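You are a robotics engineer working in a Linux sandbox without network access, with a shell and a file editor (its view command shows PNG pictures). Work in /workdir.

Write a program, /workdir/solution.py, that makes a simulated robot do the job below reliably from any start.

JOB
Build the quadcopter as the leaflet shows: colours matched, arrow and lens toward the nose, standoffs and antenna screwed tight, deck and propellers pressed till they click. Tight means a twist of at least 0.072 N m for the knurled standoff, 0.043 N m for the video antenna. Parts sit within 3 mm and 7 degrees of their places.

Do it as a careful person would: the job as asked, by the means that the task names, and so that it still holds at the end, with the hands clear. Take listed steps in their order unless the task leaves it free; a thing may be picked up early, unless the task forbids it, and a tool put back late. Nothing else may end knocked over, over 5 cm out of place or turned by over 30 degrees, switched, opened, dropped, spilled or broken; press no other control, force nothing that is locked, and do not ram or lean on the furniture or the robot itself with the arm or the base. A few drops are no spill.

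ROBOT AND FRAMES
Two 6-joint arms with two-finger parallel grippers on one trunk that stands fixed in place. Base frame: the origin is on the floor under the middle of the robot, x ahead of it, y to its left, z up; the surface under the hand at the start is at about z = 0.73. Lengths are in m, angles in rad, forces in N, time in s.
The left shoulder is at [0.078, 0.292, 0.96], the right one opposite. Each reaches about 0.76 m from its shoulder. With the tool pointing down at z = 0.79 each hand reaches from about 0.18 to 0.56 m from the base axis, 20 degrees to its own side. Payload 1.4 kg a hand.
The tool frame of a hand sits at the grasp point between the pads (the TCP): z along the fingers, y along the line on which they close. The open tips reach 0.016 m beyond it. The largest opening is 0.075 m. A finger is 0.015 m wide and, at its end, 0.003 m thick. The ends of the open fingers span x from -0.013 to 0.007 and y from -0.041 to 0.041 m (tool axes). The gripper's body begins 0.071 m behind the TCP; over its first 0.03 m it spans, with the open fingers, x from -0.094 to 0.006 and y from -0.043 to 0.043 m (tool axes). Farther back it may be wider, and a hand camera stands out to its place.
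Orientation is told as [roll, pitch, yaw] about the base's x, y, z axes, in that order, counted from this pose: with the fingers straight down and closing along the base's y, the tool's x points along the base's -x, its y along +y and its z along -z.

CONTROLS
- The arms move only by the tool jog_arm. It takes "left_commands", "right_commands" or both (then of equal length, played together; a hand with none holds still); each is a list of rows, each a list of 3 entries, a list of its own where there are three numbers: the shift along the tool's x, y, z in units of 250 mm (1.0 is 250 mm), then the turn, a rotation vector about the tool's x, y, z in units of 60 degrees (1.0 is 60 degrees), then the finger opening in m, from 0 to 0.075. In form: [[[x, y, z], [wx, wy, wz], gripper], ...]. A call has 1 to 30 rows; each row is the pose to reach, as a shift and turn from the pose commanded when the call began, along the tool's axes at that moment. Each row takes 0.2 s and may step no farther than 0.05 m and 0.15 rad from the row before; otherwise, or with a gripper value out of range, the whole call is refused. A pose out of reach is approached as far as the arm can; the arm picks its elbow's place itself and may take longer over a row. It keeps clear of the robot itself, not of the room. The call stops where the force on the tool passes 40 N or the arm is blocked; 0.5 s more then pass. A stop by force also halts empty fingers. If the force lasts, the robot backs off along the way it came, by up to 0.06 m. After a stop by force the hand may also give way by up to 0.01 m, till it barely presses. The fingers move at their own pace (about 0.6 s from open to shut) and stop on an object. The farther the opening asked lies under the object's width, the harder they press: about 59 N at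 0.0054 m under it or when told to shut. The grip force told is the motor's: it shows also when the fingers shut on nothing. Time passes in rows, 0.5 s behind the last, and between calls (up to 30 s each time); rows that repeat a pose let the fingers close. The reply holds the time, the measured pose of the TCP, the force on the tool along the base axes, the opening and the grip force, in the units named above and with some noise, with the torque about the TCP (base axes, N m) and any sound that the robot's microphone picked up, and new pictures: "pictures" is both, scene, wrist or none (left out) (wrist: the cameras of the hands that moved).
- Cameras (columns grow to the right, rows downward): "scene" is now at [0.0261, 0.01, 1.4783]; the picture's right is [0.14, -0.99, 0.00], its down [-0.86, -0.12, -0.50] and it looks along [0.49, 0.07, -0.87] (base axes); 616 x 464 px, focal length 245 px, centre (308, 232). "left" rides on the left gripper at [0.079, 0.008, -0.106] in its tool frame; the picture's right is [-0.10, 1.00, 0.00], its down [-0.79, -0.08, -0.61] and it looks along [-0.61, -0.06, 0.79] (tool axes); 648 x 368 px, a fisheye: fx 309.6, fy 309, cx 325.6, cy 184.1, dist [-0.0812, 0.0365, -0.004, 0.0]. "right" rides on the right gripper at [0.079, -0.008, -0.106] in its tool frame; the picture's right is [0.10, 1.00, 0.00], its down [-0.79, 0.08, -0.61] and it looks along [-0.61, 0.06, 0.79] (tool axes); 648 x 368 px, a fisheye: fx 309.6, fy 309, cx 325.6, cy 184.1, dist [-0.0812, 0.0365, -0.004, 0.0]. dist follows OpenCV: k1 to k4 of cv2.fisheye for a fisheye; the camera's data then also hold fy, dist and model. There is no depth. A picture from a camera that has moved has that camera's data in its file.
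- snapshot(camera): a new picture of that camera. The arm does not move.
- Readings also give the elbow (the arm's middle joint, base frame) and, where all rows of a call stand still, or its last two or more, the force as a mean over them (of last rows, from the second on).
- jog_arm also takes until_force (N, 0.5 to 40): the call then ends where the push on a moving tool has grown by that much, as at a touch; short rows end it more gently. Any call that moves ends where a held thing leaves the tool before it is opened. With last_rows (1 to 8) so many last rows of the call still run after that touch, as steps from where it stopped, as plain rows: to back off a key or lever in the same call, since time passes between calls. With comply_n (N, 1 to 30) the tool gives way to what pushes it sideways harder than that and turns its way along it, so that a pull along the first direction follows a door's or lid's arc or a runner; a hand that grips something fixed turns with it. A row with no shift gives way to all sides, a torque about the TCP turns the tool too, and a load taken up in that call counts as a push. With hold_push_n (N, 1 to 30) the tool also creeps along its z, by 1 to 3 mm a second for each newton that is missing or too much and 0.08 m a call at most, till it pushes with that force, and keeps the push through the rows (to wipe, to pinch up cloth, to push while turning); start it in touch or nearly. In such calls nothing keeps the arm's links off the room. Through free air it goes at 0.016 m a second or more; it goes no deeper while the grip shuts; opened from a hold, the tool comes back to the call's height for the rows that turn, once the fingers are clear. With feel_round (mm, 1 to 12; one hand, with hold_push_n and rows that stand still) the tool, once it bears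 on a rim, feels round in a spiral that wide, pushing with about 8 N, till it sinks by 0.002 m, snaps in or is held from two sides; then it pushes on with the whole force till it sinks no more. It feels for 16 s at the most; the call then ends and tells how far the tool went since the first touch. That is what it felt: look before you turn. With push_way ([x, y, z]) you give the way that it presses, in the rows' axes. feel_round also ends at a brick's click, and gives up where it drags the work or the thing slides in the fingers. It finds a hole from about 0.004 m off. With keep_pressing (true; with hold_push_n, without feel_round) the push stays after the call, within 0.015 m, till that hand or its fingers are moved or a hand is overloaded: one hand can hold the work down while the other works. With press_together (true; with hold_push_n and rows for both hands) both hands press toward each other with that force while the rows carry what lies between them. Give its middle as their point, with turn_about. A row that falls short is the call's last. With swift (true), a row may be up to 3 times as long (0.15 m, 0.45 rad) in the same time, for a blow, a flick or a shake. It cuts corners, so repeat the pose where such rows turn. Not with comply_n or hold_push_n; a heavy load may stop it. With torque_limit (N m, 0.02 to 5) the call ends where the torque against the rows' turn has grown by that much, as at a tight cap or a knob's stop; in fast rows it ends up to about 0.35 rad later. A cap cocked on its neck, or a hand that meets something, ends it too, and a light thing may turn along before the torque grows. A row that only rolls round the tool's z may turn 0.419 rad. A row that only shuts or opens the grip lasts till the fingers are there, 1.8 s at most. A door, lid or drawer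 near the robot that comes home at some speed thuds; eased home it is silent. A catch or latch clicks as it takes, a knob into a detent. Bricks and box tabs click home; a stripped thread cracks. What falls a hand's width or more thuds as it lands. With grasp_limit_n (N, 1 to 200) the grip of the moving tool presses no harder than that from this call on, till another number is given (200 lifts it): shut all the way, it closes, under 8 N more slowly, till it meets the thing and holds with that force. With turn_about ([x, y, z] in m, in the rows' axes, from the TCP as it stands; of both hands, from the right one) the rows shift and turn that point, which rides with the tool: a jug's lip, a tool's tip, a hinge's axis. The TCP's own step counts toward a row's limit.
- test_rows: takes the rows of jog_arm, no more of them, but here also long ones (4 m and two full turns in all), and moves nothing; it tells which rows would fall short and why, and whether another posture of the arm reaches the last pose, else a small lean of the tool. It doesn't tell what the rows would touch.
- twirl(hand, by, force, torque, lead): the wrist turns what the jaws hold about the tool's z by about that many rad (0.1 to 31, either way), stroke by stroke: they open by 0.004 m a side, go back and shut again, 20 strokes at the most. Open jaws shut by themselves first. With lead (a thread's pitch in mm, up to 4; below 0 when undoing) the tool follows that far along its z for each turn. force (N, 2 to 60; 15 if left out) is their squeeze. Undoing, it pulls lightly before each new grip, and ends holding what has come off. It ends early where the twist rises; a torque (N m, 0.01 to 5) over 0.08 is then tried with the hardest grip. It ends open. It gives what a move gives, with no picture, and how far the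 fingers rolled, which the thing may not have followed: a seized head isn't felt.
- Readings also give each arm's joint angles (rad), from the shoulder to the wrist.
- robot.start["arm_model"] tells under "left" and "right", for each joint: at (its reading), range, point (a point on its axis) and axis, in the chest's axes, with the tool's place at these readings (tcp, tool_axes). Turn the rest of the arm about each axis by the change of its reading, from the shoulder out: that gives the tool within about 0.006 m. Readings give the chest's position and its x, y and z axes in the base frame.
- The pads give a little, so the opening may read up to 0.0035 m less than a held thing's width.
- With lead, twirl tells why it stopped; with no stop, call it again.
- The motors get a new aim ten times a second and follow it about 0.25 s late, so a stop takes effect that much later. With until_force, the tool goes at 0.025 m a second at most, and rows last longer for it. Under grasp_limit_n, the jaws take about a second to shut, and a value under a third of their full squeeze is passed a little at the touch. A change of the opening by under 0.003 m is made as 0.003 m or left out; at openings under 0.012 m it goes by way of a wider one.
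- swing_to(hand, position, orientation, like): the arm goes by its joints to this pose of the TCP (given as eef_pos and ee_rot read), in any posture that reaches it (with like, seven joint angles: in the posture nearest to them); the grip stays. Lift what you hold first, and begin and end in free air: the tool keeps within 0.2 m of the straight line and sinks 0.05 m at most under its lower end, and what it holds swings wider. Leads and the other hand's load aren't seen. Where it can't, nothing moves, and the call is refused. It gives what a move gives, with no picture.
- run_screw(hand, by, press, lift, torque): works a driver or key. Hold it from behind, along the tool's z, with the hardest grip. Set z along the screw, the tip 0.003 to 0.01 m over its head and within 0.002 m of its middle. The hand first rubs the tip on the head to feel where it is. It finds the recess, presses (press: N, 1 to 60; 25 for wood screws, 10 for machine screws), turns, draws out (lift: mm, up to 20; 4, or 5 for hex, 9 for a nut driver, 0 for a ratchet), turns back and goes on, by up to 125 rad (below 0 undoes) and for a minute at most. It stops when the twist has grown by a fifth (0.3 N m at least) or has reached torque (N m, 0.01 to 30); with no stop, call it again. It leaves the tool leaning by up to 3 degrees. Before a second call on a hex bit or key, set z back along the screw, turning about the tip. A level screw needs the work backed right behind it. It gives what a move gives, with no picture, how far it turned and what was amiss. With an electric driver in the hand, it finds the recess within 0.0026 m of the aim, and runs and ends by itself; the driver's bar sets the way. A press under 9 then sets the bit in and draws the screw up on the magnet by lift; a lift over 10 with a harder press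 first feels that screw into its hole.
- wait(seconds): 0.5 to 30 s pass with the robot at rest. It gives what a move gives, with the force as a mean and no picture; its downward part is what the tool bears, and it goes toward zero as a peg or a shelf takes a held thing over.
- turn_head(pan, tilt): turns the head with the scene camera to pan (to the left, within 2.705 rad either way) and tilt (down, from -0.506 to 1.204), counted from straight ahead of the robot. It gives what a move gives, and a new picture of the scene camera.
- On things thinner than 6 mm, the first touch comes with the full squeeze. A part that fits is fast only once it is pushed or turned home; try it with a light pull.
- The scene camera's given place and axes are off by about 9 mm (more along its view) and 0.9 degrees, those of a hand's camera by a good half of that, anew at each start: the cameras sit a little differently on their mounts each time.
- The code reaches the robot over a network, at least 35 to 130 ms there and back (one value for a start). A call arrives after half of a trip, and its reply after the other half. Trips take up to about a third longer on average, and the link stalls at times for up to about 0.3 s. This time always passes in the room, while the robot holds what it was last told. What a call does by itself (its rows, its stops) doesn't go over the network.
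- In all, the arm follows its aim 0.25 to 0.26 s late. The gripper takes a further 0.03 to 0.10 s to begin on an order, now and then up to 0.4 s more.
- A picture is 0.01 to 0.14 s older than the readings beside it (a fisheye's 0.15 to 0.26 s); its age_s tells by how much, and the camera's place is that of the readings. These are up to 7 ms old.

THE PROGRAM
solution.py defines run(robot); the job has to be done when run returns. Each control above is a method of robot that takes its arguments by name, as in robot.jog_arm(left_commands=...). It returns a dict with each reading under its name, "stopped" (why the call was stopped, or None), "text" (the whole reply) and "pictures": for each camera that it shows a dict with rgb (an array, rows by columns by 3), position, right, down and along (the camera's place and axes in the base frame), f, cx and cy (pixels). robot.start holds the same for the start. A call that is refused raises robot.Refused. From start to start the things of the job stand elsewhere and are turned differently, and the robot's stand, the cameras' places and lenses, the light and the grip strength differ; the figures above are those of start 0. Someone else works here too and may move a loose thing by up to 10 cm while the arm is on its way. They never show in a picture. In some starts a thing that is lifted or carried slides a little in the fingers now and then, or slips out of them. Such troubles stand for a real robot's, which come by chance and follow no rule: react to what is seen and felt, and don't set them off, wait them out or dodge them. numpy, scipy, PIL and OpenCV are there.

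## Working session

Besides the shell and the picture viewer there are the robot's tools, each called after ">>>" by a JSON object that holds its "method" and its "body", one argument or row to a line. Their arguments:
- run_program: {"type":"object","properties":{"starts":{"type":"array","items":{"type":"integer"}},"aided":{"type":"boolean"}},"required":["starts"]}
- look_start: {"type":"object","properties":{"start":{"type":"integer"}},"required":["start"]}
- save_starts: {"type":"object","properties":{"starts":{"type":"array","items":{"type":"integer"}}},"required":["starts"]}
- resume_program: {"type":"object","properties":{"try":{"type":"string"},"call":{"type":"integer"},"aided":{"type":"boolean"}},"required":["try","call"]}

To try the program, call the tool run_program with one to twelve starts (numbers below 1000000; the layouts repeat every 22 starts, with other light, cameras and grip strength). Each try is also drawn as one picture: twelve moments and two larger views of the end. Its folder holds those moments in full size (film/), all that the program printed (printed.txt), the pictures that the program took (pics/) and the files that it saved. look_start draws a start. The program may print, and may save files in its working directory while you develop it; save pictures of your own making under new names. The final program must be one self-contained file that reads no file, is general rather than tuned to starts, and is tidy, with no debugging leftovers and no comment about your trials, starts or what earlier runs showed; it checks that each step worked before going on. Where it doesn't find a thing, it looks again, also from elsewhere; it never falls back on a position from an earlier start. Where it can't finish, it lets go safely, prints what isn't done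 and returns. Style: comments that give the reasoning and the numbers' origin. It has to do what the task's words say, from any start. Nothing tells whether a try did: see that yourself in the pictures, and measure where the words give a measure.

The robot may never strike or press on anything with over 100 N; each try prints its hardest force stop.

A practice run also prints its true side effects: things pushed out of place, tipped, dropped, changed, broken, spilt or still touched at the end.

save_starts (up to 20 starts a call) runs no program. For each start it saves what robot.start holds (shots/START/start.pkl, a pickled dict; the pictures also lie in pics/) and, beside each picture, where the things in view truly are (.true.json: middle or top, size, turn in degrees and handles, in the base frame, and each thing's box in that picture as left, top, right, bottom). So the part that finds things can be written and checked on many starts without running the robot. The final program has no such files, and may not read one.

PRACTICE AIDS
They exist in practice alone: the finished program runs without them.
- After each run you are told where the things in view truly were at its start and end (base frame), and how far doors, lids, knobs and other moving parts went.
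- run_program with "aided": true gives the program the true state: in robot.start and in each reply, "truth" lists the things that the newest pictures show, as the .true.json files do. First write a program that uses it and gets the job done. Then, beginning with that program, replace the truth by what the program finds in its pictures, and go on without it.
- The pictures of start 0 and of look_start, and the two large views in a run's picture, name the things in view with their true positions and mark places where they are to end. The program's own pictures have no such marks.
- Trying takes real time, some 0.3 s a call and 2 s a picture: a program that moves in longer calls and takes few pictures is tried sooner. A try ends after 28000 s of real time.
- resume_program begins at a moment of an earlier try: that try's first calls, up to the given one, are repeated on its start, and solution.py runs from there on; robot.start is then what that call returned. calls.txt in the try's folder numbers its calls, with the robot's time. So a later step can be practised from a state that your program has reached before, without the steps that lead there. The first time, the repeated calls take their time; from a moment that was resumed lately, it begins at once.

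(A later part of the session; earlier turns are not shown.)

View /workdir/v/a.png

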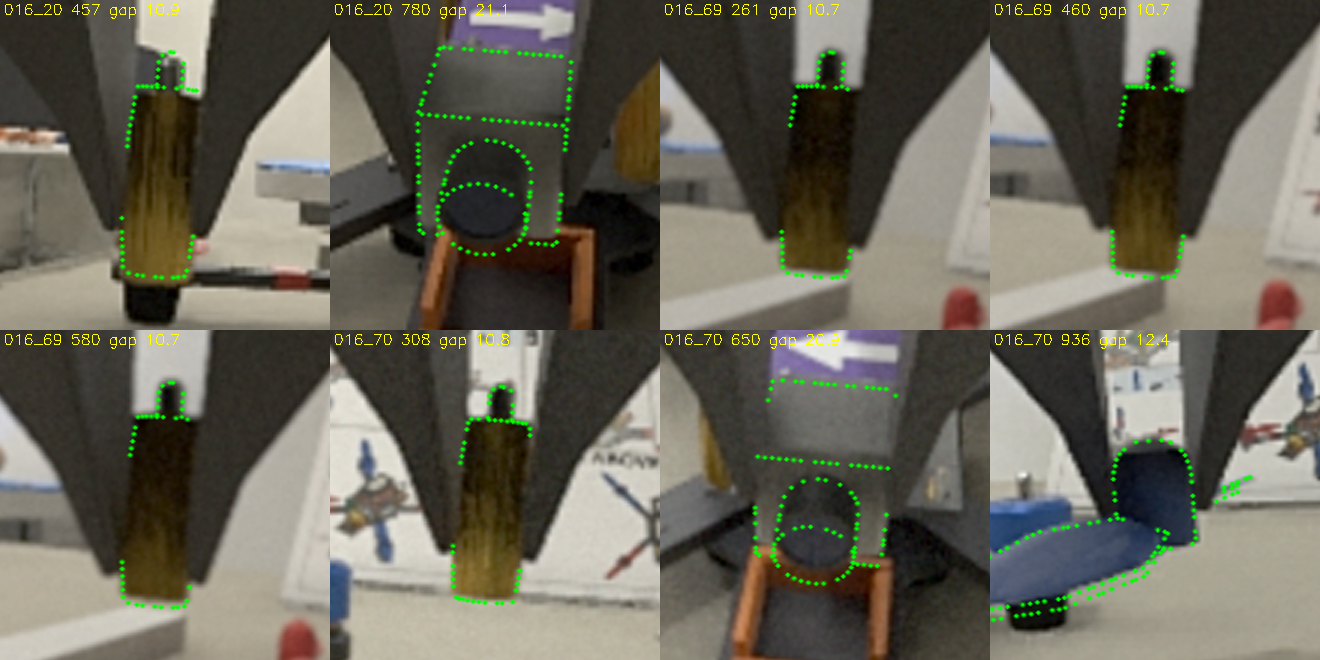

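```bash
cd /workdir && wc -l src/*.py
```

```text
    97 src/a0_base.py
    31 src/aa_paint.py
   100 src/b_solid.py
   136 src/c_parts.py
   152 src/d_arm.py
   184 src/e_belief.py
   270 src/f_see.py
   153 src/g_find.py
   127 src/h_ground.py
   100 src/i_grips.py
   294 src/j_world.py
   265 src/k_plan.py
   206 src/l_drive.py
   234 src/m_handle.py
   311 src/n_build.py
  2660 total
```

```bash
cd /workdir && cat src/m_handle.py
```

```text
# ---------------------------------------------------------------------------
# Picking things up and setting them down.
# ---------------------------------------------------------------------------

NUDGED = spread(4, 0, 0, 3)  # how far a touch may push a thing on the table
SLID = np.diag(np.array([2.5 * MM, 0.2 * MM, 2.5 * MM, 0.5 * DEG, 5 * DEG, 0.5 * DEG]) ** 2)  # in the fingers


class Handler(Driver):
    def __init__(self, robot):
        super().__init__(robot)
        self.shunned = []  # grips that have failed: the thing, the hand and the tool's pose
        self.troubled = False
        self.sweeps = 0  # how often the whole table has been looked over again

    def planner(self, thing):
        return Planner(self.world, thing, [(hand, T) for other, hand, T in self.shunned if other is thing])

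    def sight(self, thing, picture):
        """Makes sure that the thing lies about where it is believed to, and faces the way that it seemed to from afar."""
        quality = self.world.follow(thing, picture, NUDGED)
        if quality < SURE and thing.kind in ("flight controller", "nose camera", "receiver"):
            turns = self.world.turns_of(thing, thing.pose)
            quality = self.world.choose(thing, turns, spread(2, 0.5, 1, 5), [picture], 1.0, max(quality + 0.1, GOOD)) or quality
        if not quality:
            thing.found = False
            raise Trouble("the " + thing.kind + " isn't where it was")
        if thing.kind == "standoff":
            self.world.tell_ends(thing, [picture])

    def grips_it(self, hand):
        return hand.width - 0.006 < hand.gap < hand.width + 0.003

    def check_hold(self, hand, picture):
        """Makes sure that the thing is still in the fingers, and finds out whether it has slid or swung."""
        thing, R = hand.held, twice(hand.pose[:3, :3])
        if not self.grips_it(hand):
            raise Trouble("the " + thing.kind + " has slipped out")
        if thing.kind.endswith("propeller"):  # it is held by its round hub
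            thing.loosen(twice(thing.pose[:3, :3]) @ spread(0, 0, 0, 5) @ twice(thing.pose[:3, :3]).T)
        if not self.world.follow(thing, picture, R @ SLID @ R.T):
            pad = hand.pose @ pose(None, PAD_MIDDLE)
            poses = [pad @ pose(rot_y(a * DEG)) @ inv(pad) @ thing.pose for a in (-20, 20, -40, 40, -65, 65)]
            if not self.world.choose(thing, poses, 4 * R @ SLID @ R.T, [picture]):
                raise Trouble("the " + thing.kind + " isn't in the fingers as it was")

    def approach(self, thing, weigh):
        """Hovers over the thing as weigh(planner) plans to grip it, and returns that plan. A loose thing that has
        no good grip where it lies is first slid to a better place."""
        for _ in range(9):
            planner, planned = self.planner(thing), thing.pose
            slides = thing.kind != "antenna" and not any(other.built or other is self.world.frame for other in self.world.overlapping(thing))
            plan = planner.slide() if slides and planner.at_rest().cost > 13 else Plan()
            plan = plan if np.isfinite(plan.cost) else weigh(planner)
            if not np.isfinite(plan.cost):
                raise Trouble("no grip fits the " + thing.kind)
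            hand = plan.hand
            self.park(self.world.other(hand))
            hand.arm.opening = min(plan.width + 2 * SPARE, WIDEST)
            self.travel(hand, raised(thing.pose @ plan.grip, HOVER))
            self.sight(thing, self.look(hand))
            change = step_between(planned @ plan.grip, thing.pose @ plan.grip)
            if norm(change[:3]) < 0.005 and norm(change[3:]) < 8 * DEG:
                if plan.width:
                    return plan
                self.slide(hand, thing, plan.grip, plan.goal[:3, 3] - planned[:3, 3])
        raise Trouble("the " + thing.kind + " can't be got at")

    def slide(self, hand, thing, grip, by):
        T = thing.pose @ grip
        self.shunned.append((thing, hand, T))
        self.close_in(hand, raised(T, 0.008))
        self.descend(hand, raised(T, -0.001), 0.002)
        start = pose(T[:3, :3], hand.pose[:3, 3])
        self.lean_on(hand, 4)
        self.push_along(hand, straight(start, shifted(start, by), 0.005), 4)
        thing.local = shifted(thing.pose, (hand.pose[:3, 3] - start[:3, 3]) * (1, 1, 0))
        thing.loosen(spread(4, 1, 1, 8))
        self.ease(hand)
        self.rise(hand, HOVER)
        self.sight(thing, self.look(hand))
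        self.world.lay(thing)

    def grasp(self, thing, weigh):
        plan = self.approach(thing, weigh)
        hand, T = plan.hand, thing.pose @ plan.grip
        # What is too flat to be held above the table is held with the fingertips on it.
        flat = apply(T, SKIN[:, :3])[:, 2].min() < TABLE + 0.0013
        self.shunned.append((thing, hand, T))
        self.close_in(hand, raised(T, 0.008))
        if self.descend(hand, raised(T, -0.0015 * flat), 0.0015 + 0.001 * flat) > 0.003 + 0.0015 * flat:
            raise Trouble("a finger met something at the " + thing.kind)
        hand.width = plan.width
        self.set_fingers(hand, 0)
        if not self.grips_it(hand):
            self.set_fingers(hand, plan.width + 2 * SPARE)
            raise Trouble("the fingers missed the " + thing.kind)
        self.shunned.pop()
        # The pads have centred the thing and squared it.
        thing.attach(hand)
        contact = apply(plan.grip, PAD_MIDDLE)
        R = swing(thing.local[:3, :3] @ plan.grip[:3, 1], np.array([0, 1.0, 0])) @ thing.local[:3, :3]
        thing.local = pose(R, apply(thing.local, contact) * (1, 0, 1) - R @ contact)
        thing.loosen(spread(0.8, 0.3, 1, 1.5))
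        hand.held = thing
        return plan

    def pick(self, thing, weigh):
        plan = self.grasp(thing, weigh)
        self.rise(plan.hand, HOVER)
        if not self.grips_it(plan.hand):
            raise Trouble("the " + thing.kind + " has slipped out")
        return plan

    def let_go(self, hand, onto=None):
        """Opens the fingers a little and lifts them off."""
        thing, hand.held = hand.held, None
        thing.attach(onto)
        self.set_fingers(hand, hand.width + 2 * RELEASE + 0.002)
        self.rise(hand, HOVER)

    def set_down(self, hand, goal):
        thing = hand.held
        self.travel(hand, raised(goal, HOVER) @ inv(thing.local))
        self.check_hold(hand, self.look(hand))
        self.close_in(hand, raised(goal, 0.007) @ inv(thing.local))
        self.descend(hand, raised(goal, -0.002) @ inv(thing.local), 0.003)
        self.ease(hand)
        self.let_go(hand)
        thing.loosen(spread(1, 1.5, 2, 2))
        self.world.lay(thing)
        self.sight(thing, self.look(hand))

    def put_aside(self, thing):
        plan = self.pick(thing, Planner.aside)
        self.set_down(plan.hand, plan.goal)

    def uncover(self, thing):
        for other in self.world.overlapping(thing):
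            if other.kind not in FIXED and not other.built and other is not self.world.frame and self.world.bottom(other) > self.world.bottom(thing):
                self.put_aside(other)

    def fetch(self, thing, targets):
        """Takes the thing in a grip that suits one of the targets, setting it down on the way as needed."""
        self.uncover(thing)
        for _ in range(5):
            plan = self.pick(thing, lambda planner: planner.onto(targets))
            if plan.number is not None:
                return plan
            self.set_down(plan.hand, plan.goal)
        raise Trouble("no grip takes the " + thing.kind + " to its place")

    def recover(self):
        """After trouble: ends with both hands empty and above all things."""
        for hand in self.hands if self.troubled else []:
            thing = hand.held
            if thing and (thing.built or not self.grips_it(hand)):
                hand.held, thing.found = None, thing.built
                thing.attach(thing.place[0] if thing.built else None)
            if not hand.held and not hand.arm.opening:
                self.set_fingers(hand, hand.gap + 2 * SPARE)
            if hand.pose[2, 3] < TABLE + 0.1:
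                self.rise(hand, HOVER)
            if hand.held:
                self.lay_down(hand)
        self.troubled = False

    def lay_down(self, hand):
        """Sets down what the hand holds at a free spot, however it hangs."""
        thing = hand.held
        try:
            plan = self.planner(thing).from_hand(hand)
            if np.isfinite(plan.cost):
                self.set_down(hand, plan.goal)
        except Trouble:
            if hand.held:
                self.glide(hand, raised(hand.pose, TABLE - apply(thing.pose, thing.shape.corners)[:, 2].min()), 0.005, free=False, until_force=4)
        if hand.held:
            self.let_go(hand)
            thing.found = False

    def look_around(self, at):
        """Pictures of a place on the table, taken from 0.18 m over it in three different postures."""
        at, world = np.r_[at[:2], TABLE], self.world
        yaws = np.repeat(np.arange(24) * 15 * DEG, 5)
        turns = rot_z(yaws) @ rot_y(np.tile([0, 15, -15, -30, -45], 24) * DEG) @ DOWN
        tools, ground = pose(turns, at - 0.18 * turns[:, :, 2]), world.ground()
        cramp = ground.cramp(tools, 0.04) + leaning(tools)
        costs = {hand: cramp + posture(world, ground, hand, tools, 0.04) for hand in self.hands}
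        hand, pictures = min(costs, key=lambda hand: np.sort(costs[hand])[20]), []
        self.park(world.other(hand))
        hand.arm.opening, cost = 0.04, costs[hand]
        while len(pictures) < 3 and np.isfinite(cost.min()):
            self.travel(hand, tools[cost.argmin()])
            pictures.append(self.look(hand))
            cost = cost + 8 * np.maximum(1 - np.abs(wrap(yaws - yaws[cost.argmin()])) / (80 * DEG), 0)
        return pictures

    def look_everywhere(self, shift=0.0):
        for hand in self.hands:
            self.park(hand)
            hand.arm.opening = WIDEST
        pictures = [picture.develop() for picture in self.survey(shift)]
        self.review(pictures, Chart(pictures))

    def look_at(self, at):
        pictures = self.look_around(at)
        self.review(pictures, Chart(pictures, at[:2] - 0.22, at[:2] + 0.22))

    def review(self, pictures, chart):
        self.world.review(pictures, chart)
        self.present()

    def find(self, thing):
        """Looks for a missing thing: where it last was, under things that don't lie flat, all over the table,
        and closely at the places that looked most like it."""
        world = self.world
        if not thing.found and thing.quality:
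            self.look_at(thing.middle)
        for other in world.known(world.frame):
            if not thing.found and not thing.quality and world.propped(other):
                at = other.middle
                self.put_aside(other)
                self.look_at(at)
        if not thing.found:
            self.sweeps += 1
            self.look_everywhere(0.03 * (-1) ** (self.sweeps + 1))
        for at in thing.hints:
            if not thing.found:
                self.look_at(at)
        if not thing.found:
            raise Trouble("the " + thing.kind + " is nowhere to be seen")
```

```bash
cd /workdir && cat src/n_build.py
```

```text
# ---------------------------------------------------------------------------
# Building, in the leaflet's order.
# ---------------------------------------------------------------------------

STEPS = ["red arm", "blue arm", "clamp plate", "standoff", "power board", "flight controller", "receiver", "nose camera",
         "antenna", "deck", "battery", "red propeller", "blue propeller"]
PRESSED = ("deck", "red propeller", "blue propeller")
# How far these stand above their places till they are pressed or screwed home (mm).
PROUD = {"deck": 1.2, "red propeller": 1.2, "blue propeller": 1.2, "standoff": 3, "antenna": 2}
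# For what is screwed: the turn that takes it home (rad; threads of 4 and 3 turns), and the grip (N), the push (N) and
# the twist (N m) of the last stroke. These twists are 1.4 times what the task asks.
THREADS = {"standoff": (25.5, FULL, 10, 0.1), "antenna": (19.6, 28, 6, 0.06)}
LIGHT = 12  # a grip (N) that slips on a screw that is home, before the frame turns along
# Where a hole may truly be, around where it is seen. The arm lands 0.7 mm off its aim, by chance.
SPOTS = np.stack(np.meshgrid(*[np.arange(-4, 4.1, 0.25) * MM] * 2), axis=-1).reshape(-1, 2)
LANDING = np.exp(-(distances(SPOTS, SPOTS) / 0.0013) ** 2)


class Builder(Handler):
    task = None  # the thing that is being built in

    def set_up(self):
        self.world.take_stock(self.survey())
        self.present()

    def build(self):
        """Does step after step. After trouble it looks again and goes on from how things are. Tells what is left undone."""
        for number, kind in enumerate(STEPS):
            for _ in range(6 + 5 * KINDS[kind]):
                if not all(thing.fast for thing in self.world.all(kind)):
                    self.attempt(self.advance, kind)
            if not all(thing.fast for thing in self.world.all(kind)):
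                return STEPS[number:]
        return []

    def attempt(self, step, *arguments):
        try:
            self.recover()
            step(*arguments)
        except Exception as trouble:  # also a refused call; whatever it is, the hands must end safe
            print("Trying again:", trouble)
            self.troubled = True
            return False
        for hand in self.hands:
            hand.arm.wary = 0.0
        return True

    def insist(self, step):
        return any(self.attempt(step) for _ in range(3))

    def advance(self, kind):
        """Puts one thing of that kind in its place and makes it fast."""
        world = self.world
        self.find(world.frame)
        if world.site is None or norm(step_between(world.frame.pose, world.site) * np.repeat([1, 0.1], 3)) > 0.02:
            self.place_frame()
        if self.task is None or self.task.fast:
            self.task = min((thing for thing in world.all(kind) if not thing.fast), key=lambda thing: (not thing.found, norm(thing.middle - world.frame.middle)))
        thing = self.task
        self.find(thing)
        if not thing.built:
            self.install(thing)
        if not thing.fast:
            (self.screw if kind in SCREWED else self.press_again)(thing)

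    def make_room(self, site):
        world = self.world
        loose = [thing for thing in world.known(world.frame) if thing.kind not in FIXED and not thing.built]
        for thing, room in zip(loose, list(rooms(world, site[None], loose))):
            if room[0] < 0.011:
                self.uncover(thing)
                self.put_aside(thing)

    def place_frame(self):
        """Moves the frame to where it is best built on, unless something is on it already, and clears the table around it."""
        world = self.world
        sites, costs = choose_sites(world)
        stays = costs[0] <= costs.min() + 1 or world.load(world.frame)
        number = None if stays else self.planner(world.frame).onto(sites[1:], costs[1:]).number
        world.site = site = sites[0] if stays else sites[1 + (np.argmin(costs[1:]) if number is None else number)]
        try:
            self.make_room(site)
            if not stays:
                self.set_down(self.fetch(world.frame, site[None]).hand, site)
        finally:
            world.site = None
        world.site = world.frame.pose

    def seats(self, kind):
        """The free places for that kind: what bears each, and the pose on that."""
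        bearer, places, _ = SEATS[kind]
        taken = [thing.middle for thing in self.world.all(kind) if thing.built]
        return [(body, place @ pose(R)) for body in self.world.all(bearer) for place in places for R in spins(kind)
                if all(norm(apply(body.pose @ place, SHAPES[kind].middle) - at) > 0.02 for at in taken)]

    def inspect(self, hand, bearer):
        """Looks at the thing in the hand and at what is to bear it. From over the deck or a motor, little of the frame is seen."""
        picture = self.look(hand)
        if hand.held:
            self.check_hold(hand, picture)
        self.sight(self.world.frame if bearer.kind == "clamp plate" else bearer, picture)
        if bearer.kind == "clamp plate":
            self.world.observe(bearer, picture, spread(0.3, 0, 0, 1.5))
        return picture

    def thread(self, hand, bearer, place):
        """Gets the held thing onto its pins or into its socket: lowers it lightly, and if it doesn't sink home,
        lifts it and tries where the hole is likeliest to be after all the tries so far."""
        thing, lead = hand.held, SEATS[hand.held.kind][2] * MM

        def over(height, aside=(0, 0)):
            return shifted(bearer.pose @ place, (*aside, height)) @ inv(thing.local)

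        self.travel(hand, over(lead + 0.022))
        self.inspect(hand, bearer)
        off = np.linalg.norm(SPOTS, axis=1)
        odds, drift = np.exp(-(off / 0.001) ** 2) + 0.05 * np.exp(-(off / 0.0028) ** 2), np.zeros(2)
        for hop in range(12):
            aim = SPOTS[np.argmax(LANDING @ odds)]
            if hop:
                self.glide(hand, raised(hand.pose, lead + 0.008 - self.offset(thing, bearer, place)[2]), 0.008, free=False)
            if hop % 3 == 2:
                self.inspect(hand, bearer)
            self.close_in(hand, over(lead + 0.005, aim - drift))
            self.glide(hand, over(lead - 0.005, aim - drift), 0.003, free=False)
            landed = self.offset(thing, bearer, place)
            if landed[2] < lead - 0.0013 and self.lower(hand, bearer, place):
                return
            drift += 0.4 * (landed[:2] - aim)
            odds = odds * (1 - 0.85 * np.exp(-(distances(SPOTS, landed[None, :2])[:, 0] / 0.0009) ** 2))
        raise Trouble("the " + thing.kind + " doesn't go on")

    def offset(self, thing, bearer, place):
        return thing.pose[:3, 3] - (bearer.pose @ place)[:3, 3]

    def lower(self, hand, bearer, place):
        """Lowers the held thing for as long as it follows, the more boldly the farther it is in. Tells whether it got home."""
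        thing = hand.held
        lead, rest = SEATS[thing.kind][2] * MM, PROUD.get(thing.kind, 0) * MM
        home = min(rest + 0.003, lead - 0.002)
        for _ in range(4):
            x, y, before = self.offset(thing, bearer, place)
            aim = shifted(bearer.pose @ place, (x / 2, y / 2, max(2.5 * before - 1.5 * lead - 0.005, rest - 0.004)))
            self.glide(hand, aim @ inv(thing.local), 0.004, free=False)
            height = self.offset(thing, bearer, place)[2]
            if height < rest + 0.002 or height > before - 0.0015:
                break
        if home < height < lead - 0.004:
            self.lean_on(hand, 9)
            self.ease(hand)
        return self.offset(thing, bearer, place)[2] < home

    def press(self, hand):
        """Tells whether the held thing clicks; deck and propellers do at 12 to 18 N."""
        q, clicked = hand.q, False
        for force in (11, 19, 27, 33):
            reply = self.lean_on(hand, force, q)
            clicked = any(word in str(reply.get("heard")) for word in ("snap", "click"))
            if clicked or reply["short"] or norm(hand.pose[:3, 3] - hand.pose_at(q)[:3, 3]) > 0.009:
                break
        self.play({hand: np.linspace(hand.arm.aim, q, 4)[1:]}, 1)
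        return clicked

    def press_again(self, thing):
        """A thing that sits right but hasn't clicked gets one more push. If that is silent too, it had clicked on the way down."""
        hand = self.grasp(thing, Planner.at_rest).hand
        if not self.press(hand):
            print("No click was heard at the " + thing.kind)
        self.let_go(hand, thing.place[0])
        self.enter(thing, True)

    def on_screw(self, thing, yaws):
        """The tool's poses, with these headings, for turning the thing."""
        bearer, place = thing.place
        return pose(rot_z(yaws) @ DOWN, apply(bearer.pose @ place, (0, 0, SCREWED[thing.kind] * MM)) + 0.0165 * UP)

    def best_stroke(self, thing, gap):
        """The hand for a screw, and the heading at the start and the length of its longest clockwise stroke."""
        yaws, ground, strokes = np.arange(72) * -5 * DEG, self.world.ground(thing), []
        tools = self.on_screw(thing, yaws)
        cramp = np.minimum(ground.cramp(tools, gap), 8)
        for hand in self.hands:
            parked = norm(hand.q - hand.arm.parked) < 0.1
            cost = np.minimum(posture(self.world, ground, hand, tools, gap) + cramp + 0.7 * parked, 1e6)
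            strokes += [(cost[np.arange(i, i + n + 1) % 72].sum() - 10 * n, hand, yaws[i], n * 5 * DEG) for i in range(72) for n in range(4, 43)]
        cost, *stroke = min(strokes, key=lambda stroke: stroke[0])
        if cost > 1e5:
            raise Trouble("no hand can turn the " + thing.kind)
        return stroke

    def screw(self, thing):
        """Turns the thing home in strokes with a light grip, then tightens it with a firm one. Only the rise of the twist tells
        that it is tight; without that, more strokes follow."""
        needed, squeeze, push, twist = THREADS[thing.kind]
        bearer, hand_width = thing.place[0], PINCHES[thing.kind][0][2] * MM
        gap = hand_width + 2 * SPARE + 0.002
        hand, first, longest = self.best_stroke(thing, gap)
        hand.width, hand.arm.opening = hand_width, gap
        self.park(self.world.other(hand))
        self.travel(hand, raised(self.on_screw(thing, first), 0.03))
        self.inspect(hand, bearer)
        self.close_in(hand, self.on_screw(thing, first))
        for stroke in range(int(needed / longest) + 12):
            left = needed - thing.turned
            last = left < 0.01
            by = min(0.6, longest) if last else left / np.ceil(left / longest)
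            if stroke % 2 or last:
                self.inspect(hand, bearer)
            if norm((hand.pose - self.on_screw(thing, first))[:3, 3]) > 0.0015:
                self.glide(hand, self.on_screw(thing, first), 0.004)
            self.set_fingers(hand, 0, squeeze if last else LIGHT)
            if not self.grips_it(hand):
                thing.built = thing.found = False
                raise Trouble("the " + thing.kind + " isn't on its thread")
            reply = self.twist(hand, thing, by, push, torque_limit=twist) if last else self.twist(hand, thing, by, 4)
            tight = last and (reply["stopped"] or hand.arm.torque[2] > twist + 0.03)
            thing.turned += -longest if last else by
            self.ease(hand)
            self.set_fingers(hand, gap)
            bearer.loosen(spread(1, 0, 0, 3 if last else 1))
            if tight:
                self.enter(thing, True)
                self.rise(hand, HOVER)
                return
            heading = first - (first - yaw_of(hand.pose @ pose(DOWN)) + 0.5) % (2 * np.pi) + 0.5
            self.move({hand: hand.joints_for(self.on_screw(thing, np.linspace(heading, first, int(abs(first - heading) / 0.13) + 2)[1:]))})
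        raise Trouble("the " + thing.kind + " doesn't get tight")

    def twist(self, hand, thing, by, force, **options):
        """Clockwise about the screw's axis, which the pads have centred."""
        axis = apply(inv(hand.pose), self.on_screw(thing, 0.0)[:3, 3]) * (1, 0, 1)
        about, turns = pose(None, apply(hand.pose, axis)), np.linspace(0, -by, int(by / (0.06 if options else 0.13)) + 2)[1:]
        poses = about @ pose(rot_z(turns)) @ inv(about) @ hand.pose
        if options:  # the push mustn't count as twist
            self.lean_on(hand, force)
        return self.push_along(hand, poses, force, **options)

    def install(self, thing):
        seats = self.seats(thing.kind)
        plan = self.fetch(thing, np.array([bearer.pose @ place for bearer, place in seats]))
        hand, thing.place, thing.turned = plan.hand, seats[plan.number], 0.0
        self.thread(hand, *thing.place)
        clicked = thing.kind in PRESSED and self.press(hand)
        self.let_go(hand, thing.place[0])
        if clicked:
            self.enter(thing, True)
            return
        thing.loosen(spread(1, 1, 1.5, 1.5))
        picture = self.inspect(hand, thing.place[0])
        self.sight(thing, picture)
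        if not self.sits(thing, *thing.place):
            raise Trouble("the " + thing.kind + " doesn't sit right")
        self.enter(thing, thing.kind not in PROUD)
        self.world.observe(thing, picture)

    def sits(self, thing, bearer, place):
        """Whether the thing is seen in that place. One picture tells heights only to about 2 mm."""
        middle = pose(None, thing.shape.middle)
        seat = raised(bearer.pose @ place, PROUD.get(thing.kind, 0) * MM)
        miss = step_between(thing.pose @ middle, seat @ middle)
        free = thing.kind in SCREWED or thing.kind.endswith("propeller")  # to turn about its z
        turn = angle_between(thing.pose[:3, 2], seat[:3, 2]) if free else norm(miss[3:])
        return norm(miss[:3] * (1, 1, 0.65)) < 0.0035 and turn < 6.5 * DEG

    def enter(self, thing, fast):
        """Takes the thing as built in."""
        bearer, place = thing.place
        spin = yaw_of(inv(bearer.pose @ place) @ thing.pose) * thing.kind.endswith("propeller")
        thing.put(bearer, raised(bearer.pose @ place @ pose(rot_z(spin)), (not fast) * PROUD.get(thing.kind, 0) * MM), spread(0.3, 0.2, 0.3, 1.5))
        thing.found, thing.built, thing.fast = True, True, fast

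    def review(self, pictures, chart):
        """A thing that has left the fingers over its place may have dropped into it."""
        super().review(pictures, chart)
        thing = self.task
        if thing and thing.place and not thing.built:
            bearer, place = thing.place
            if not thing.found:
                thing.found = bool(self.world.choose(thing, [bearer.pose @ place], spread(1.5, 3, 3, 3), pictures))
                self.present()
            if thing.found and self.sits(thing, bearer, place):
                self.enter(thing, thing.kind not in PROUD)

    def confirm(self):
        """A last look from three sides at the things that lie loose in their places. One that is gone counts as not built in."""
        world = self.world
        pictures = self.look_around(world.frame.middle)
        if not sum(world.follow(world.frame, picture, NUDGED) for picture in pictures):
            world.frame.found = False
            self.find(world.frame)
            raise Trouble("the quadcopter has moved")
        for thing in world.all("receiver") + world.all("nose camera") + world.all("battery"):
            views = world.views(thing, pictures)
            if len(views) > 1 and not sum(world.follow(thing, picture, STILL) for picture in views):
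                thing.found = thing.built = thing.fast = False
        self.present()

    def withdraw(self):
        for hand in self.hands:
            self.park(hand)


def run(robot):
    builder = Builder(robot)
    undone = builder.build() if builder.insist(builder.set_up) else STEPS
    if not undone and builder.insist(builder.confirm):
        undone = builder.build()
    builder.insist(builder.withdraw)
    print("Not done: " + ", ".join(undone) if undone else "The quadcopter is built.")
```

```bash
cd /workdir && cat src/j_world.py
```

```text
# ---------------------------------------------------------------------------
# What is known of the hands and the things.
# ---------------------------------------------------------------------------

STILL = np.zeros((6, 6))


def evidence(S, information, pull):
    """The log likelihood of a measurement of errors with the covariance S."""
    A = np.eye(6) + S @ information
    return (pull @ np.linalg.solve(A, S @ pull) - np.linalg.slogdet(A)[1]) / 2


def spins(kind):
    """The turns about its z that leave a thing the same."""
    return rot_z(np.linspace(0, 2 * np.pi, SYMMETRY.get(kind, 1), endpoint=False))


class World:
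    def __init__(self, arms):
        self.belief = Belief()
        self.hands = [Hand(self.belief, arm) for arm in arms]
        self.things = [Thing(self.belief, kind) for kind, count in KINDS.items() for _ in range(count)]
        self.frame, self.leaflet = self.all("frame")[0], Thing(self.belief, "leaflet")
        self.table = self.site = None

    def all(self, kind):
        return [thing for thing in self.things if thing.kind == kind]

    def known(self, *but):
        return [thing for thing in self.things + [self.leaflet] if thing.found and thing not in but]

    def other(self, hand):
        return self.hands[hand is self.hands[0]]

    def ground(self, *but):
        half = SHAPES["table"].high[:2] + (0.1, 0.15)
        ground = Ground([piece for thing in self.known(*but) for piece in thing.pieces()], self.table[:2] - half, self.table[:2] + half)
        ground.wall_in(self.table)
        return ground

    def fit(self, body, picture, pieces, others, slack, maybe=STILL, least=GOOD):
        """Fits the pieces, which move with the body, and takes the result in if it is good.
        maybe: how far the body would have gone if something has moved it."""
        T = body.pose
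        H = body.motion(T[:3, 3]) - picture.hand.camera.motion(T[:3, 3])
        S = H @ self.belief.P @ H.T
        fit = Fit(picture, pieces, others, T, S + slack + maybe)
        if fit.quality > least:
            # Shapes and lenses aren't exact, however many edge points there are.
            sight = fit.edges.points.mean(axis=0) - picture.eye
            floor = spread(0.1, 0.1, 0.25, 0.25)
            floor[:3, :3] += np.outer(sight, sight) * 0.004 ** 2
            less = np.linalg.inv(np.eye(6) + fit.information @ floor)
            measured = less @ fit.information, less @ fit.pull
            fit.shifted = evidence(S + maybe, *measured) > evidence(S, *measured) + 1
            if fit.shifted:
                body.loosen(maybe)
            self.belief.update(H, *measured)
        return fit

    def observe_fingers(self, picture):
        picture.recall()
        hand = picture.hand
        others = [piece for thing in self.known() if norm(thing.middle - hand.pose[:3, 3]) < 0.12 for piece in thing.pieces()]
        return self.fit(hand, picture, hand.pieces()[:2], hand.pieces()[2:] + others, spread(0.5, 0.5, 0.1, 0.1))

    def observe(self, thing, picture, maybe=STILL, least=GOOD):
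        """The frame is fitted along with what is built on it, save the arms and propellers, which have play."""
        picture.recall()
        along = [other for other in self.load(thing) if not other.kind.startswith(("red", "blue"))]
        near = [other for other in self.known(thing, *along)
                if norm(other.middle - thing.middle) < other.shape.radius + thing.shape.radius + 0.06]
        others = [piece for body in near + [picture.hand] for piece in body.pieces()] + picture.beside
        pieces = [piece for body in [thing] + along for piece in body.pieces()]
        return self.fit(thing, picture, pieces, others, spread(0.5, 0.5, 0.3, 0.3), maybe, least)

    def follow(self, thing, picture, maybe):
        """How well the thing is seen about where it is believed to be, or a few times as far from there as maybe;
        0 if it isn't. Close to the expected place a poorer fit will do."""
        before = self.belief.save()
        quality = self.observe(thing, picture, maybe, FAIR).quality
        if quality < GOOD + 0.05:
            near = self.belief.save()
            self.belief.restore(before)
            farther = self.observe(thing, picture, 12 * maybe).quality
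            if farther > max(quality + 0.04, GOOD):
                return farther
            self.belief.restore(near)
        return quality * (quality > FAIR)

    def views(self, thing, pictures):
        """The pictures that show most of the thing from near enough, the best first."""
        points = apply(thing.pose, thing.shape.points[thing.shape.rank < 40 / len(thing.shape.rank)])
        worth = []
        for picture in pictures:
            picture.recall()
            uv = picture.project(points[None])
            share = (picture.lens.shows(uv) * sample(picture.free(), uv, cv2.INTER_NEAREST)).mean()
            distance = norm(picture.eye - thing.middle)
            worth.append(share / distance ** 2 if share > 0.45 and distance < 0.55 + thing.shape.radius else 0)
        return [pictures[i] for i in np.argsort(worth)[::-1] if worth[i]]

    def appraise(self, thing, T, covariance, pictures):
        """Tries the thing at T, and tells how well the best of these pictures bear that out."""
        thing.put(thing.parent, T, covariance)
        views = self.views(thing, pictures)[:3] if len(pictures) > 1 else pictures
        qualities = sorted(self.observe(thing, picture).quality for picture in views)[-2:]
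        return np.mean(qualities) if qualities else 0.0

    def choose(self, thing, poses, covariance, pictures, sure=1.0, least=GOOD):
        """Puts the thing at the one of these poses that the pictures show best, if any is good."""
        before, best, quality = self.belief.save(), None, least
        for T in poses:
            self.belief.restore(before)
            appraised = self.appraise(thing, T, covariance, pictures)
            if appraised > quality:
                best, quality = self.belief.save(), appraised
            if quality > sure:
                break
        self.belief.restore(best or before)
        return quality if best else 0.0

    def load(self, thing):
        """What is built on the thing."""
        return [other for other in self.known() if other.built] if thing is self.frame else []

    def whole(self, thing):
        """The thing's shape with all that is built on it."""
        parts = [(other.shape, inv(thing.pose) @ other.pose) for other in self.load(thing)]
        solids = [turned(solid, T[:3, :3], T[:3, 3] / MM) for shape, T in parts for solid in shape.solids]
        return Shape(thing.shape.solids + solids, 8) if solids else thing.shape

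    def search(self, thing, chart, turns, least, count=8):
        """Looks all over the chart for the thing, lying in one of the given ways. The best places are kept as hints."""
        pictures, known, shape = [view[0] for view in chart.views], self.known(thing, *self.load(thing)), self.whole(thing)
        places = sorted((place for R in turns for place in chart.places(thing.kind, shape, R, known, count)), key=lambda place: -place[0])
        poses = [T for score, T in places[:count] if score > places[0][0] - 0.2]
        thing.attach(None)
        several, before, ranked = len(pictures) > 1, self.belief.save(), []
        covariance = spread(3, 3, 3, max(4, 0.2 / thing.shape.radius)) if several else spread(20, 0.5, 0.7, 6)
        if thing.kind in FIXED:
            covariance = spread(5, 0.7, 0.1, 3)
        for T in poses:
            ranked.append((self.appraise(thing, self.onto_others(thing, T, known), covariance, pictures), thing.pose))
            self.belief.restore(before)
            if ranked[-1][0] > SURE + 0.04:
                break
        ranked.sort(key=lambda entry: -entry[0])
        best, quality = None, least
        for appraised, T in ranked[:3 if least < SURE and several else 1]:
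            for variants in (self.turns_of, self.leans_of)[:1 + (several and thing.kind not in FIXED)]:
                if appraised > 0.3 and quality <= SURE and (variants == self.turns_of or appraised < SURE):
                    self.belief.restore(before)
                    appraised = self.choose(thing, [T] + variants(thing, T), covariance, pictures, 1.0, 0.3)
                    T = thing.pose
            if appraised > quality and quality <= SURE:
                best, quality = self.belief.save(), appraised
        self.belief.restore(best or before)
        thing.hints = [apply(T, thing.shape.middle) for _, T in ranked[:2]]
        if best:
            thing.quality, thing.found, thing.stud = quality, True, 0.0
            if thing.kind == "standoff":
                self.tell_ends(thing, self.views(thing, pictures)[:5])
        return thing.found

    def onto_others(self, thing, T, others):
        """The pose on the table, raised onto what is known to lie there."""
        x, y, _ = apply(T, thing.shape.points[thing.shape.rank < 60 / len(thing.shape.rank)]).T
        near = [other for other in others if norm(other.middle - T[:3, 3]) < other.shape.radius + 2 * thing.shape.radius]
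        tops = np.max([TABLE + 0 * x] + [heights(other.shape, other.pose, x, y)[0] for other in near], axis=0)
        return T if thing.kind in FIXED or thing is self.frame else raised(T, np.percentile(tops, 60) - TABLE)

    def turns_of(self, thing, T):
        n, centre = TURNS.get(thing.kind, 1), pose(None, apply(T, thing.shape.middle))
        angles = np.arange(1, n) * 2 * np.pi / n / SYMMETRY.get(thing.kind, 1)
        return [centre @ pose(rot_z(a)) @ inv(centre) @ T for a in angles]

    def leans_of(self, thing, T):
        """Poses with one side, or all of it, up on something about 10 mm high, and poses rolled about its x."""
        lean, middle = 0.008 / thing.shape.radius, apply(T, thing.shape.middle)
        turns = [rot_of(lean * np.array([np.cos(a), np.sin(a), 0])) @ T[:3, :3] for a in np.arange(6) * np.pi / 3]
        turns += [T[:3, :3] @ rot_x(a * DEG) for a in (-36, -18, 18, 36) if thing.kind.endswith(("arm", "propeller"))]
        return [raised(T, 0.009)] + [shifted(resting(thing.shape, R), (*middle[:2], TABLE)) for R in turns]

    def tell_ends(self, standoff, pictures):
        """Turns a standoff end for end if its stud is at the other one. The steel has nearly the table's colour, but
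        from the side it is a ridge, and on the end face it is brighter than the brass, where the bore is darker."""
        middle, axis = apply(standoff.pose, (0, 0, 0.015)), standoff.pose[:3, 2]
        for picture in pictures:
            picture.recall()
            sight = middle - picture.eye
            for way in (1, -1):
                along, across = way * np.array([15, 17, 18, 19, 20]) * MM, np.array([-1, 0, 1, -4.3, -3.5, 3.5, 4.3]) * MM
                points = middle + along[:, None, None] * axis + across[:, None] * unit(np.cross(axis, sight))
                colour = sample(picture.colour, picture.project(points))
                ridge, facing = colour[:, :3].mean(axis=1) - colour[:, 3:].mean(axis=1), -way * axis @ unit(sight)
                signs = (np.clip(facing / 0.4, 0, 1) * ridge[0, 0]
                         + max(1 - abs(facing) / 0.5, 0) * (np.abs(ridge[1:, 0]) - 2 * ridge[1:, 2]).mean())
                standoff.stud += way * np.clip(signs, -0.3, 0.3) * 0.3 / norm(sight)
        if standoff.stud < 0:
            standoff.stud *= -1
            standoff.local = standoff.local @ pose(rot_y(np.pi), (0, 0, 0.03))

    def overlapping(self, thing):
        """The other things that are over or under this one."""
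        x, y, _ = apply(thing.pose, thing.shape.points[thing.shape.rank < 150 / len(thing.shape.rank)]).T
        return [other for other in self.known(thing, *self.load(thing)) if norm(other.middle - thing.middle) < other.shape.radius + thing.shape.radius
                and (heights(other.shape, other.pose, x, y)[0] > 0).any()]

    def bottom(self, thing):
        """The height of the thing's underside beneath its middle."""
        return TABLE - self.unrest(thing)[0]

    def unrest(self, thing):
        """How far the thing would have to rise and tip to rest on the bare table."""
        T = thing.pose
        downs = np.vstack([spins(thing.kind) @ -R[2] for R in rests(thing.kind)])
        down = downs[np.argmin(downs @ T[2, :3])]
        height = ((thing.shape.corners - thing.shape.middle) @ down).max()
        return np.r_[TABLE + height - thing.middle[2], vector_of(swing(T[:3, :3] @ down, -UP))[:2]]

    def propped(self, thing):
        """Whether a loose thing seems to lie on something that isn't known."""
        return thing.kind not in FIXED and not thing.built and self.bottom(thing) > TABLE + 0.003 and not self.overlapping(thing)

    def lay(self, thing):
        """A thing that seems to rest on the bare table in one of its stable ways does so exactly."""
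        miss = self.unrest(thing)
        H, noise = thing.motion(thing.middle)[2:5], np.diag(np.array([0.3 * MM, 0.3 * DEG, 0.3 * DEG]) ** 2)
        if miss @ np.linalg.solve(H @ self.belief.P @ H.T + 9 * noise, miss) < 20 and not self.overlapping(thing):
            self.belief.update(H, np.linalg.inv(noise), np.linalg.solve(noise, miss))

    def calibrate(self, pictures):
        """Sets the hands' errors by things that are easy to tell and lie flat, found in single pictures."""
        for hand in self.hands:
            cells = []
            for picture in pictures:
                if picture.hand is hand:
                    picture.recall()
                    cells.append(picture.small[picture.bare(0.33, 0.62, 0.42)])
            cells = np.vstack(cells)
            hand.white = np.median(cells / cells.mean(axis=1, keepdims=True), axis=0).astype(np.float32)
        for picture in pictures:
            picture.recall()
            self.observe_fingers(picture.develop())
            chart, seen = None, 0
            for thing in sorted(self.things, key=lambda thing: not thing.found):
                if thing.found:
                    seen += bool(self.views(thing, [picture])) and self.observe(thing, picture).quality > GOOD
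                elif thing.kind in LANDMARKS and seen < 3:
                    chart = chart or Chart([picture], picture.eye[:2] - (0.15, 0.33), picture.eye[:2] + (0.4, 0.33))
                    seen += self.search(thing, chart, rests(thing.kind)[:1], GOOD + 0.04, 1)

    def take_stock(self, pictures):
        self.calibrate(pictures)
        chart = Chart(pictures)
        self.table = chart.table()
        chart.bound(self.table)
        for thing in self.things:
            thing.found, thing.quality = False, 0.0
        self.leaflet.put(None, find_leaflet(pictures), STILL)
        self.leaflet.found = True
        self.gather(self.things, chart)

    def gather(self, things, chart):
        """Looks for these things. Sure finds come first, so that no poorer look-alike takes their places.
        One that was seen before may have fallen and lie in any way."""
        for least in (SURE, GOOD + 0.04):
            for thing in things:
                ways = rests(thing.kind)
                usual, fallen = [ways[thing.kind == "standoff"]], thing.quality and thing is not self.frame
                if not thing.found and (least == SURE or not fallen):
                    self.search(thing, chart, usual, least)
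                if not thing.found and fallen:
                    self.search(thing, chart, ways, least, 12)
        for thing in things:
            if thing.found:
                self.lay(thing)

    def review(self, pictures, chart):
        """Checks the loose things that the pictures show, and looks for all that are missing."""
        chart.bound(self.table)
        doubted = []
        for thing in self.known():
            views = self.views(thing, pictures)[:3] if thing.kind not in FIXED and not thing.built else []
            if len(views) > 1 and not sum(self.follow(thing, picture, NUDGED) for picture in views):
                thing.found = False
                doubted.append(thing)
        self.gather([thing for thing in self.things if not thing.found and thing.kind not in FIXED], chart)
        for thing in doubted:  # what isn't seen anywhere else may just be hidden
            thing.found = True
```

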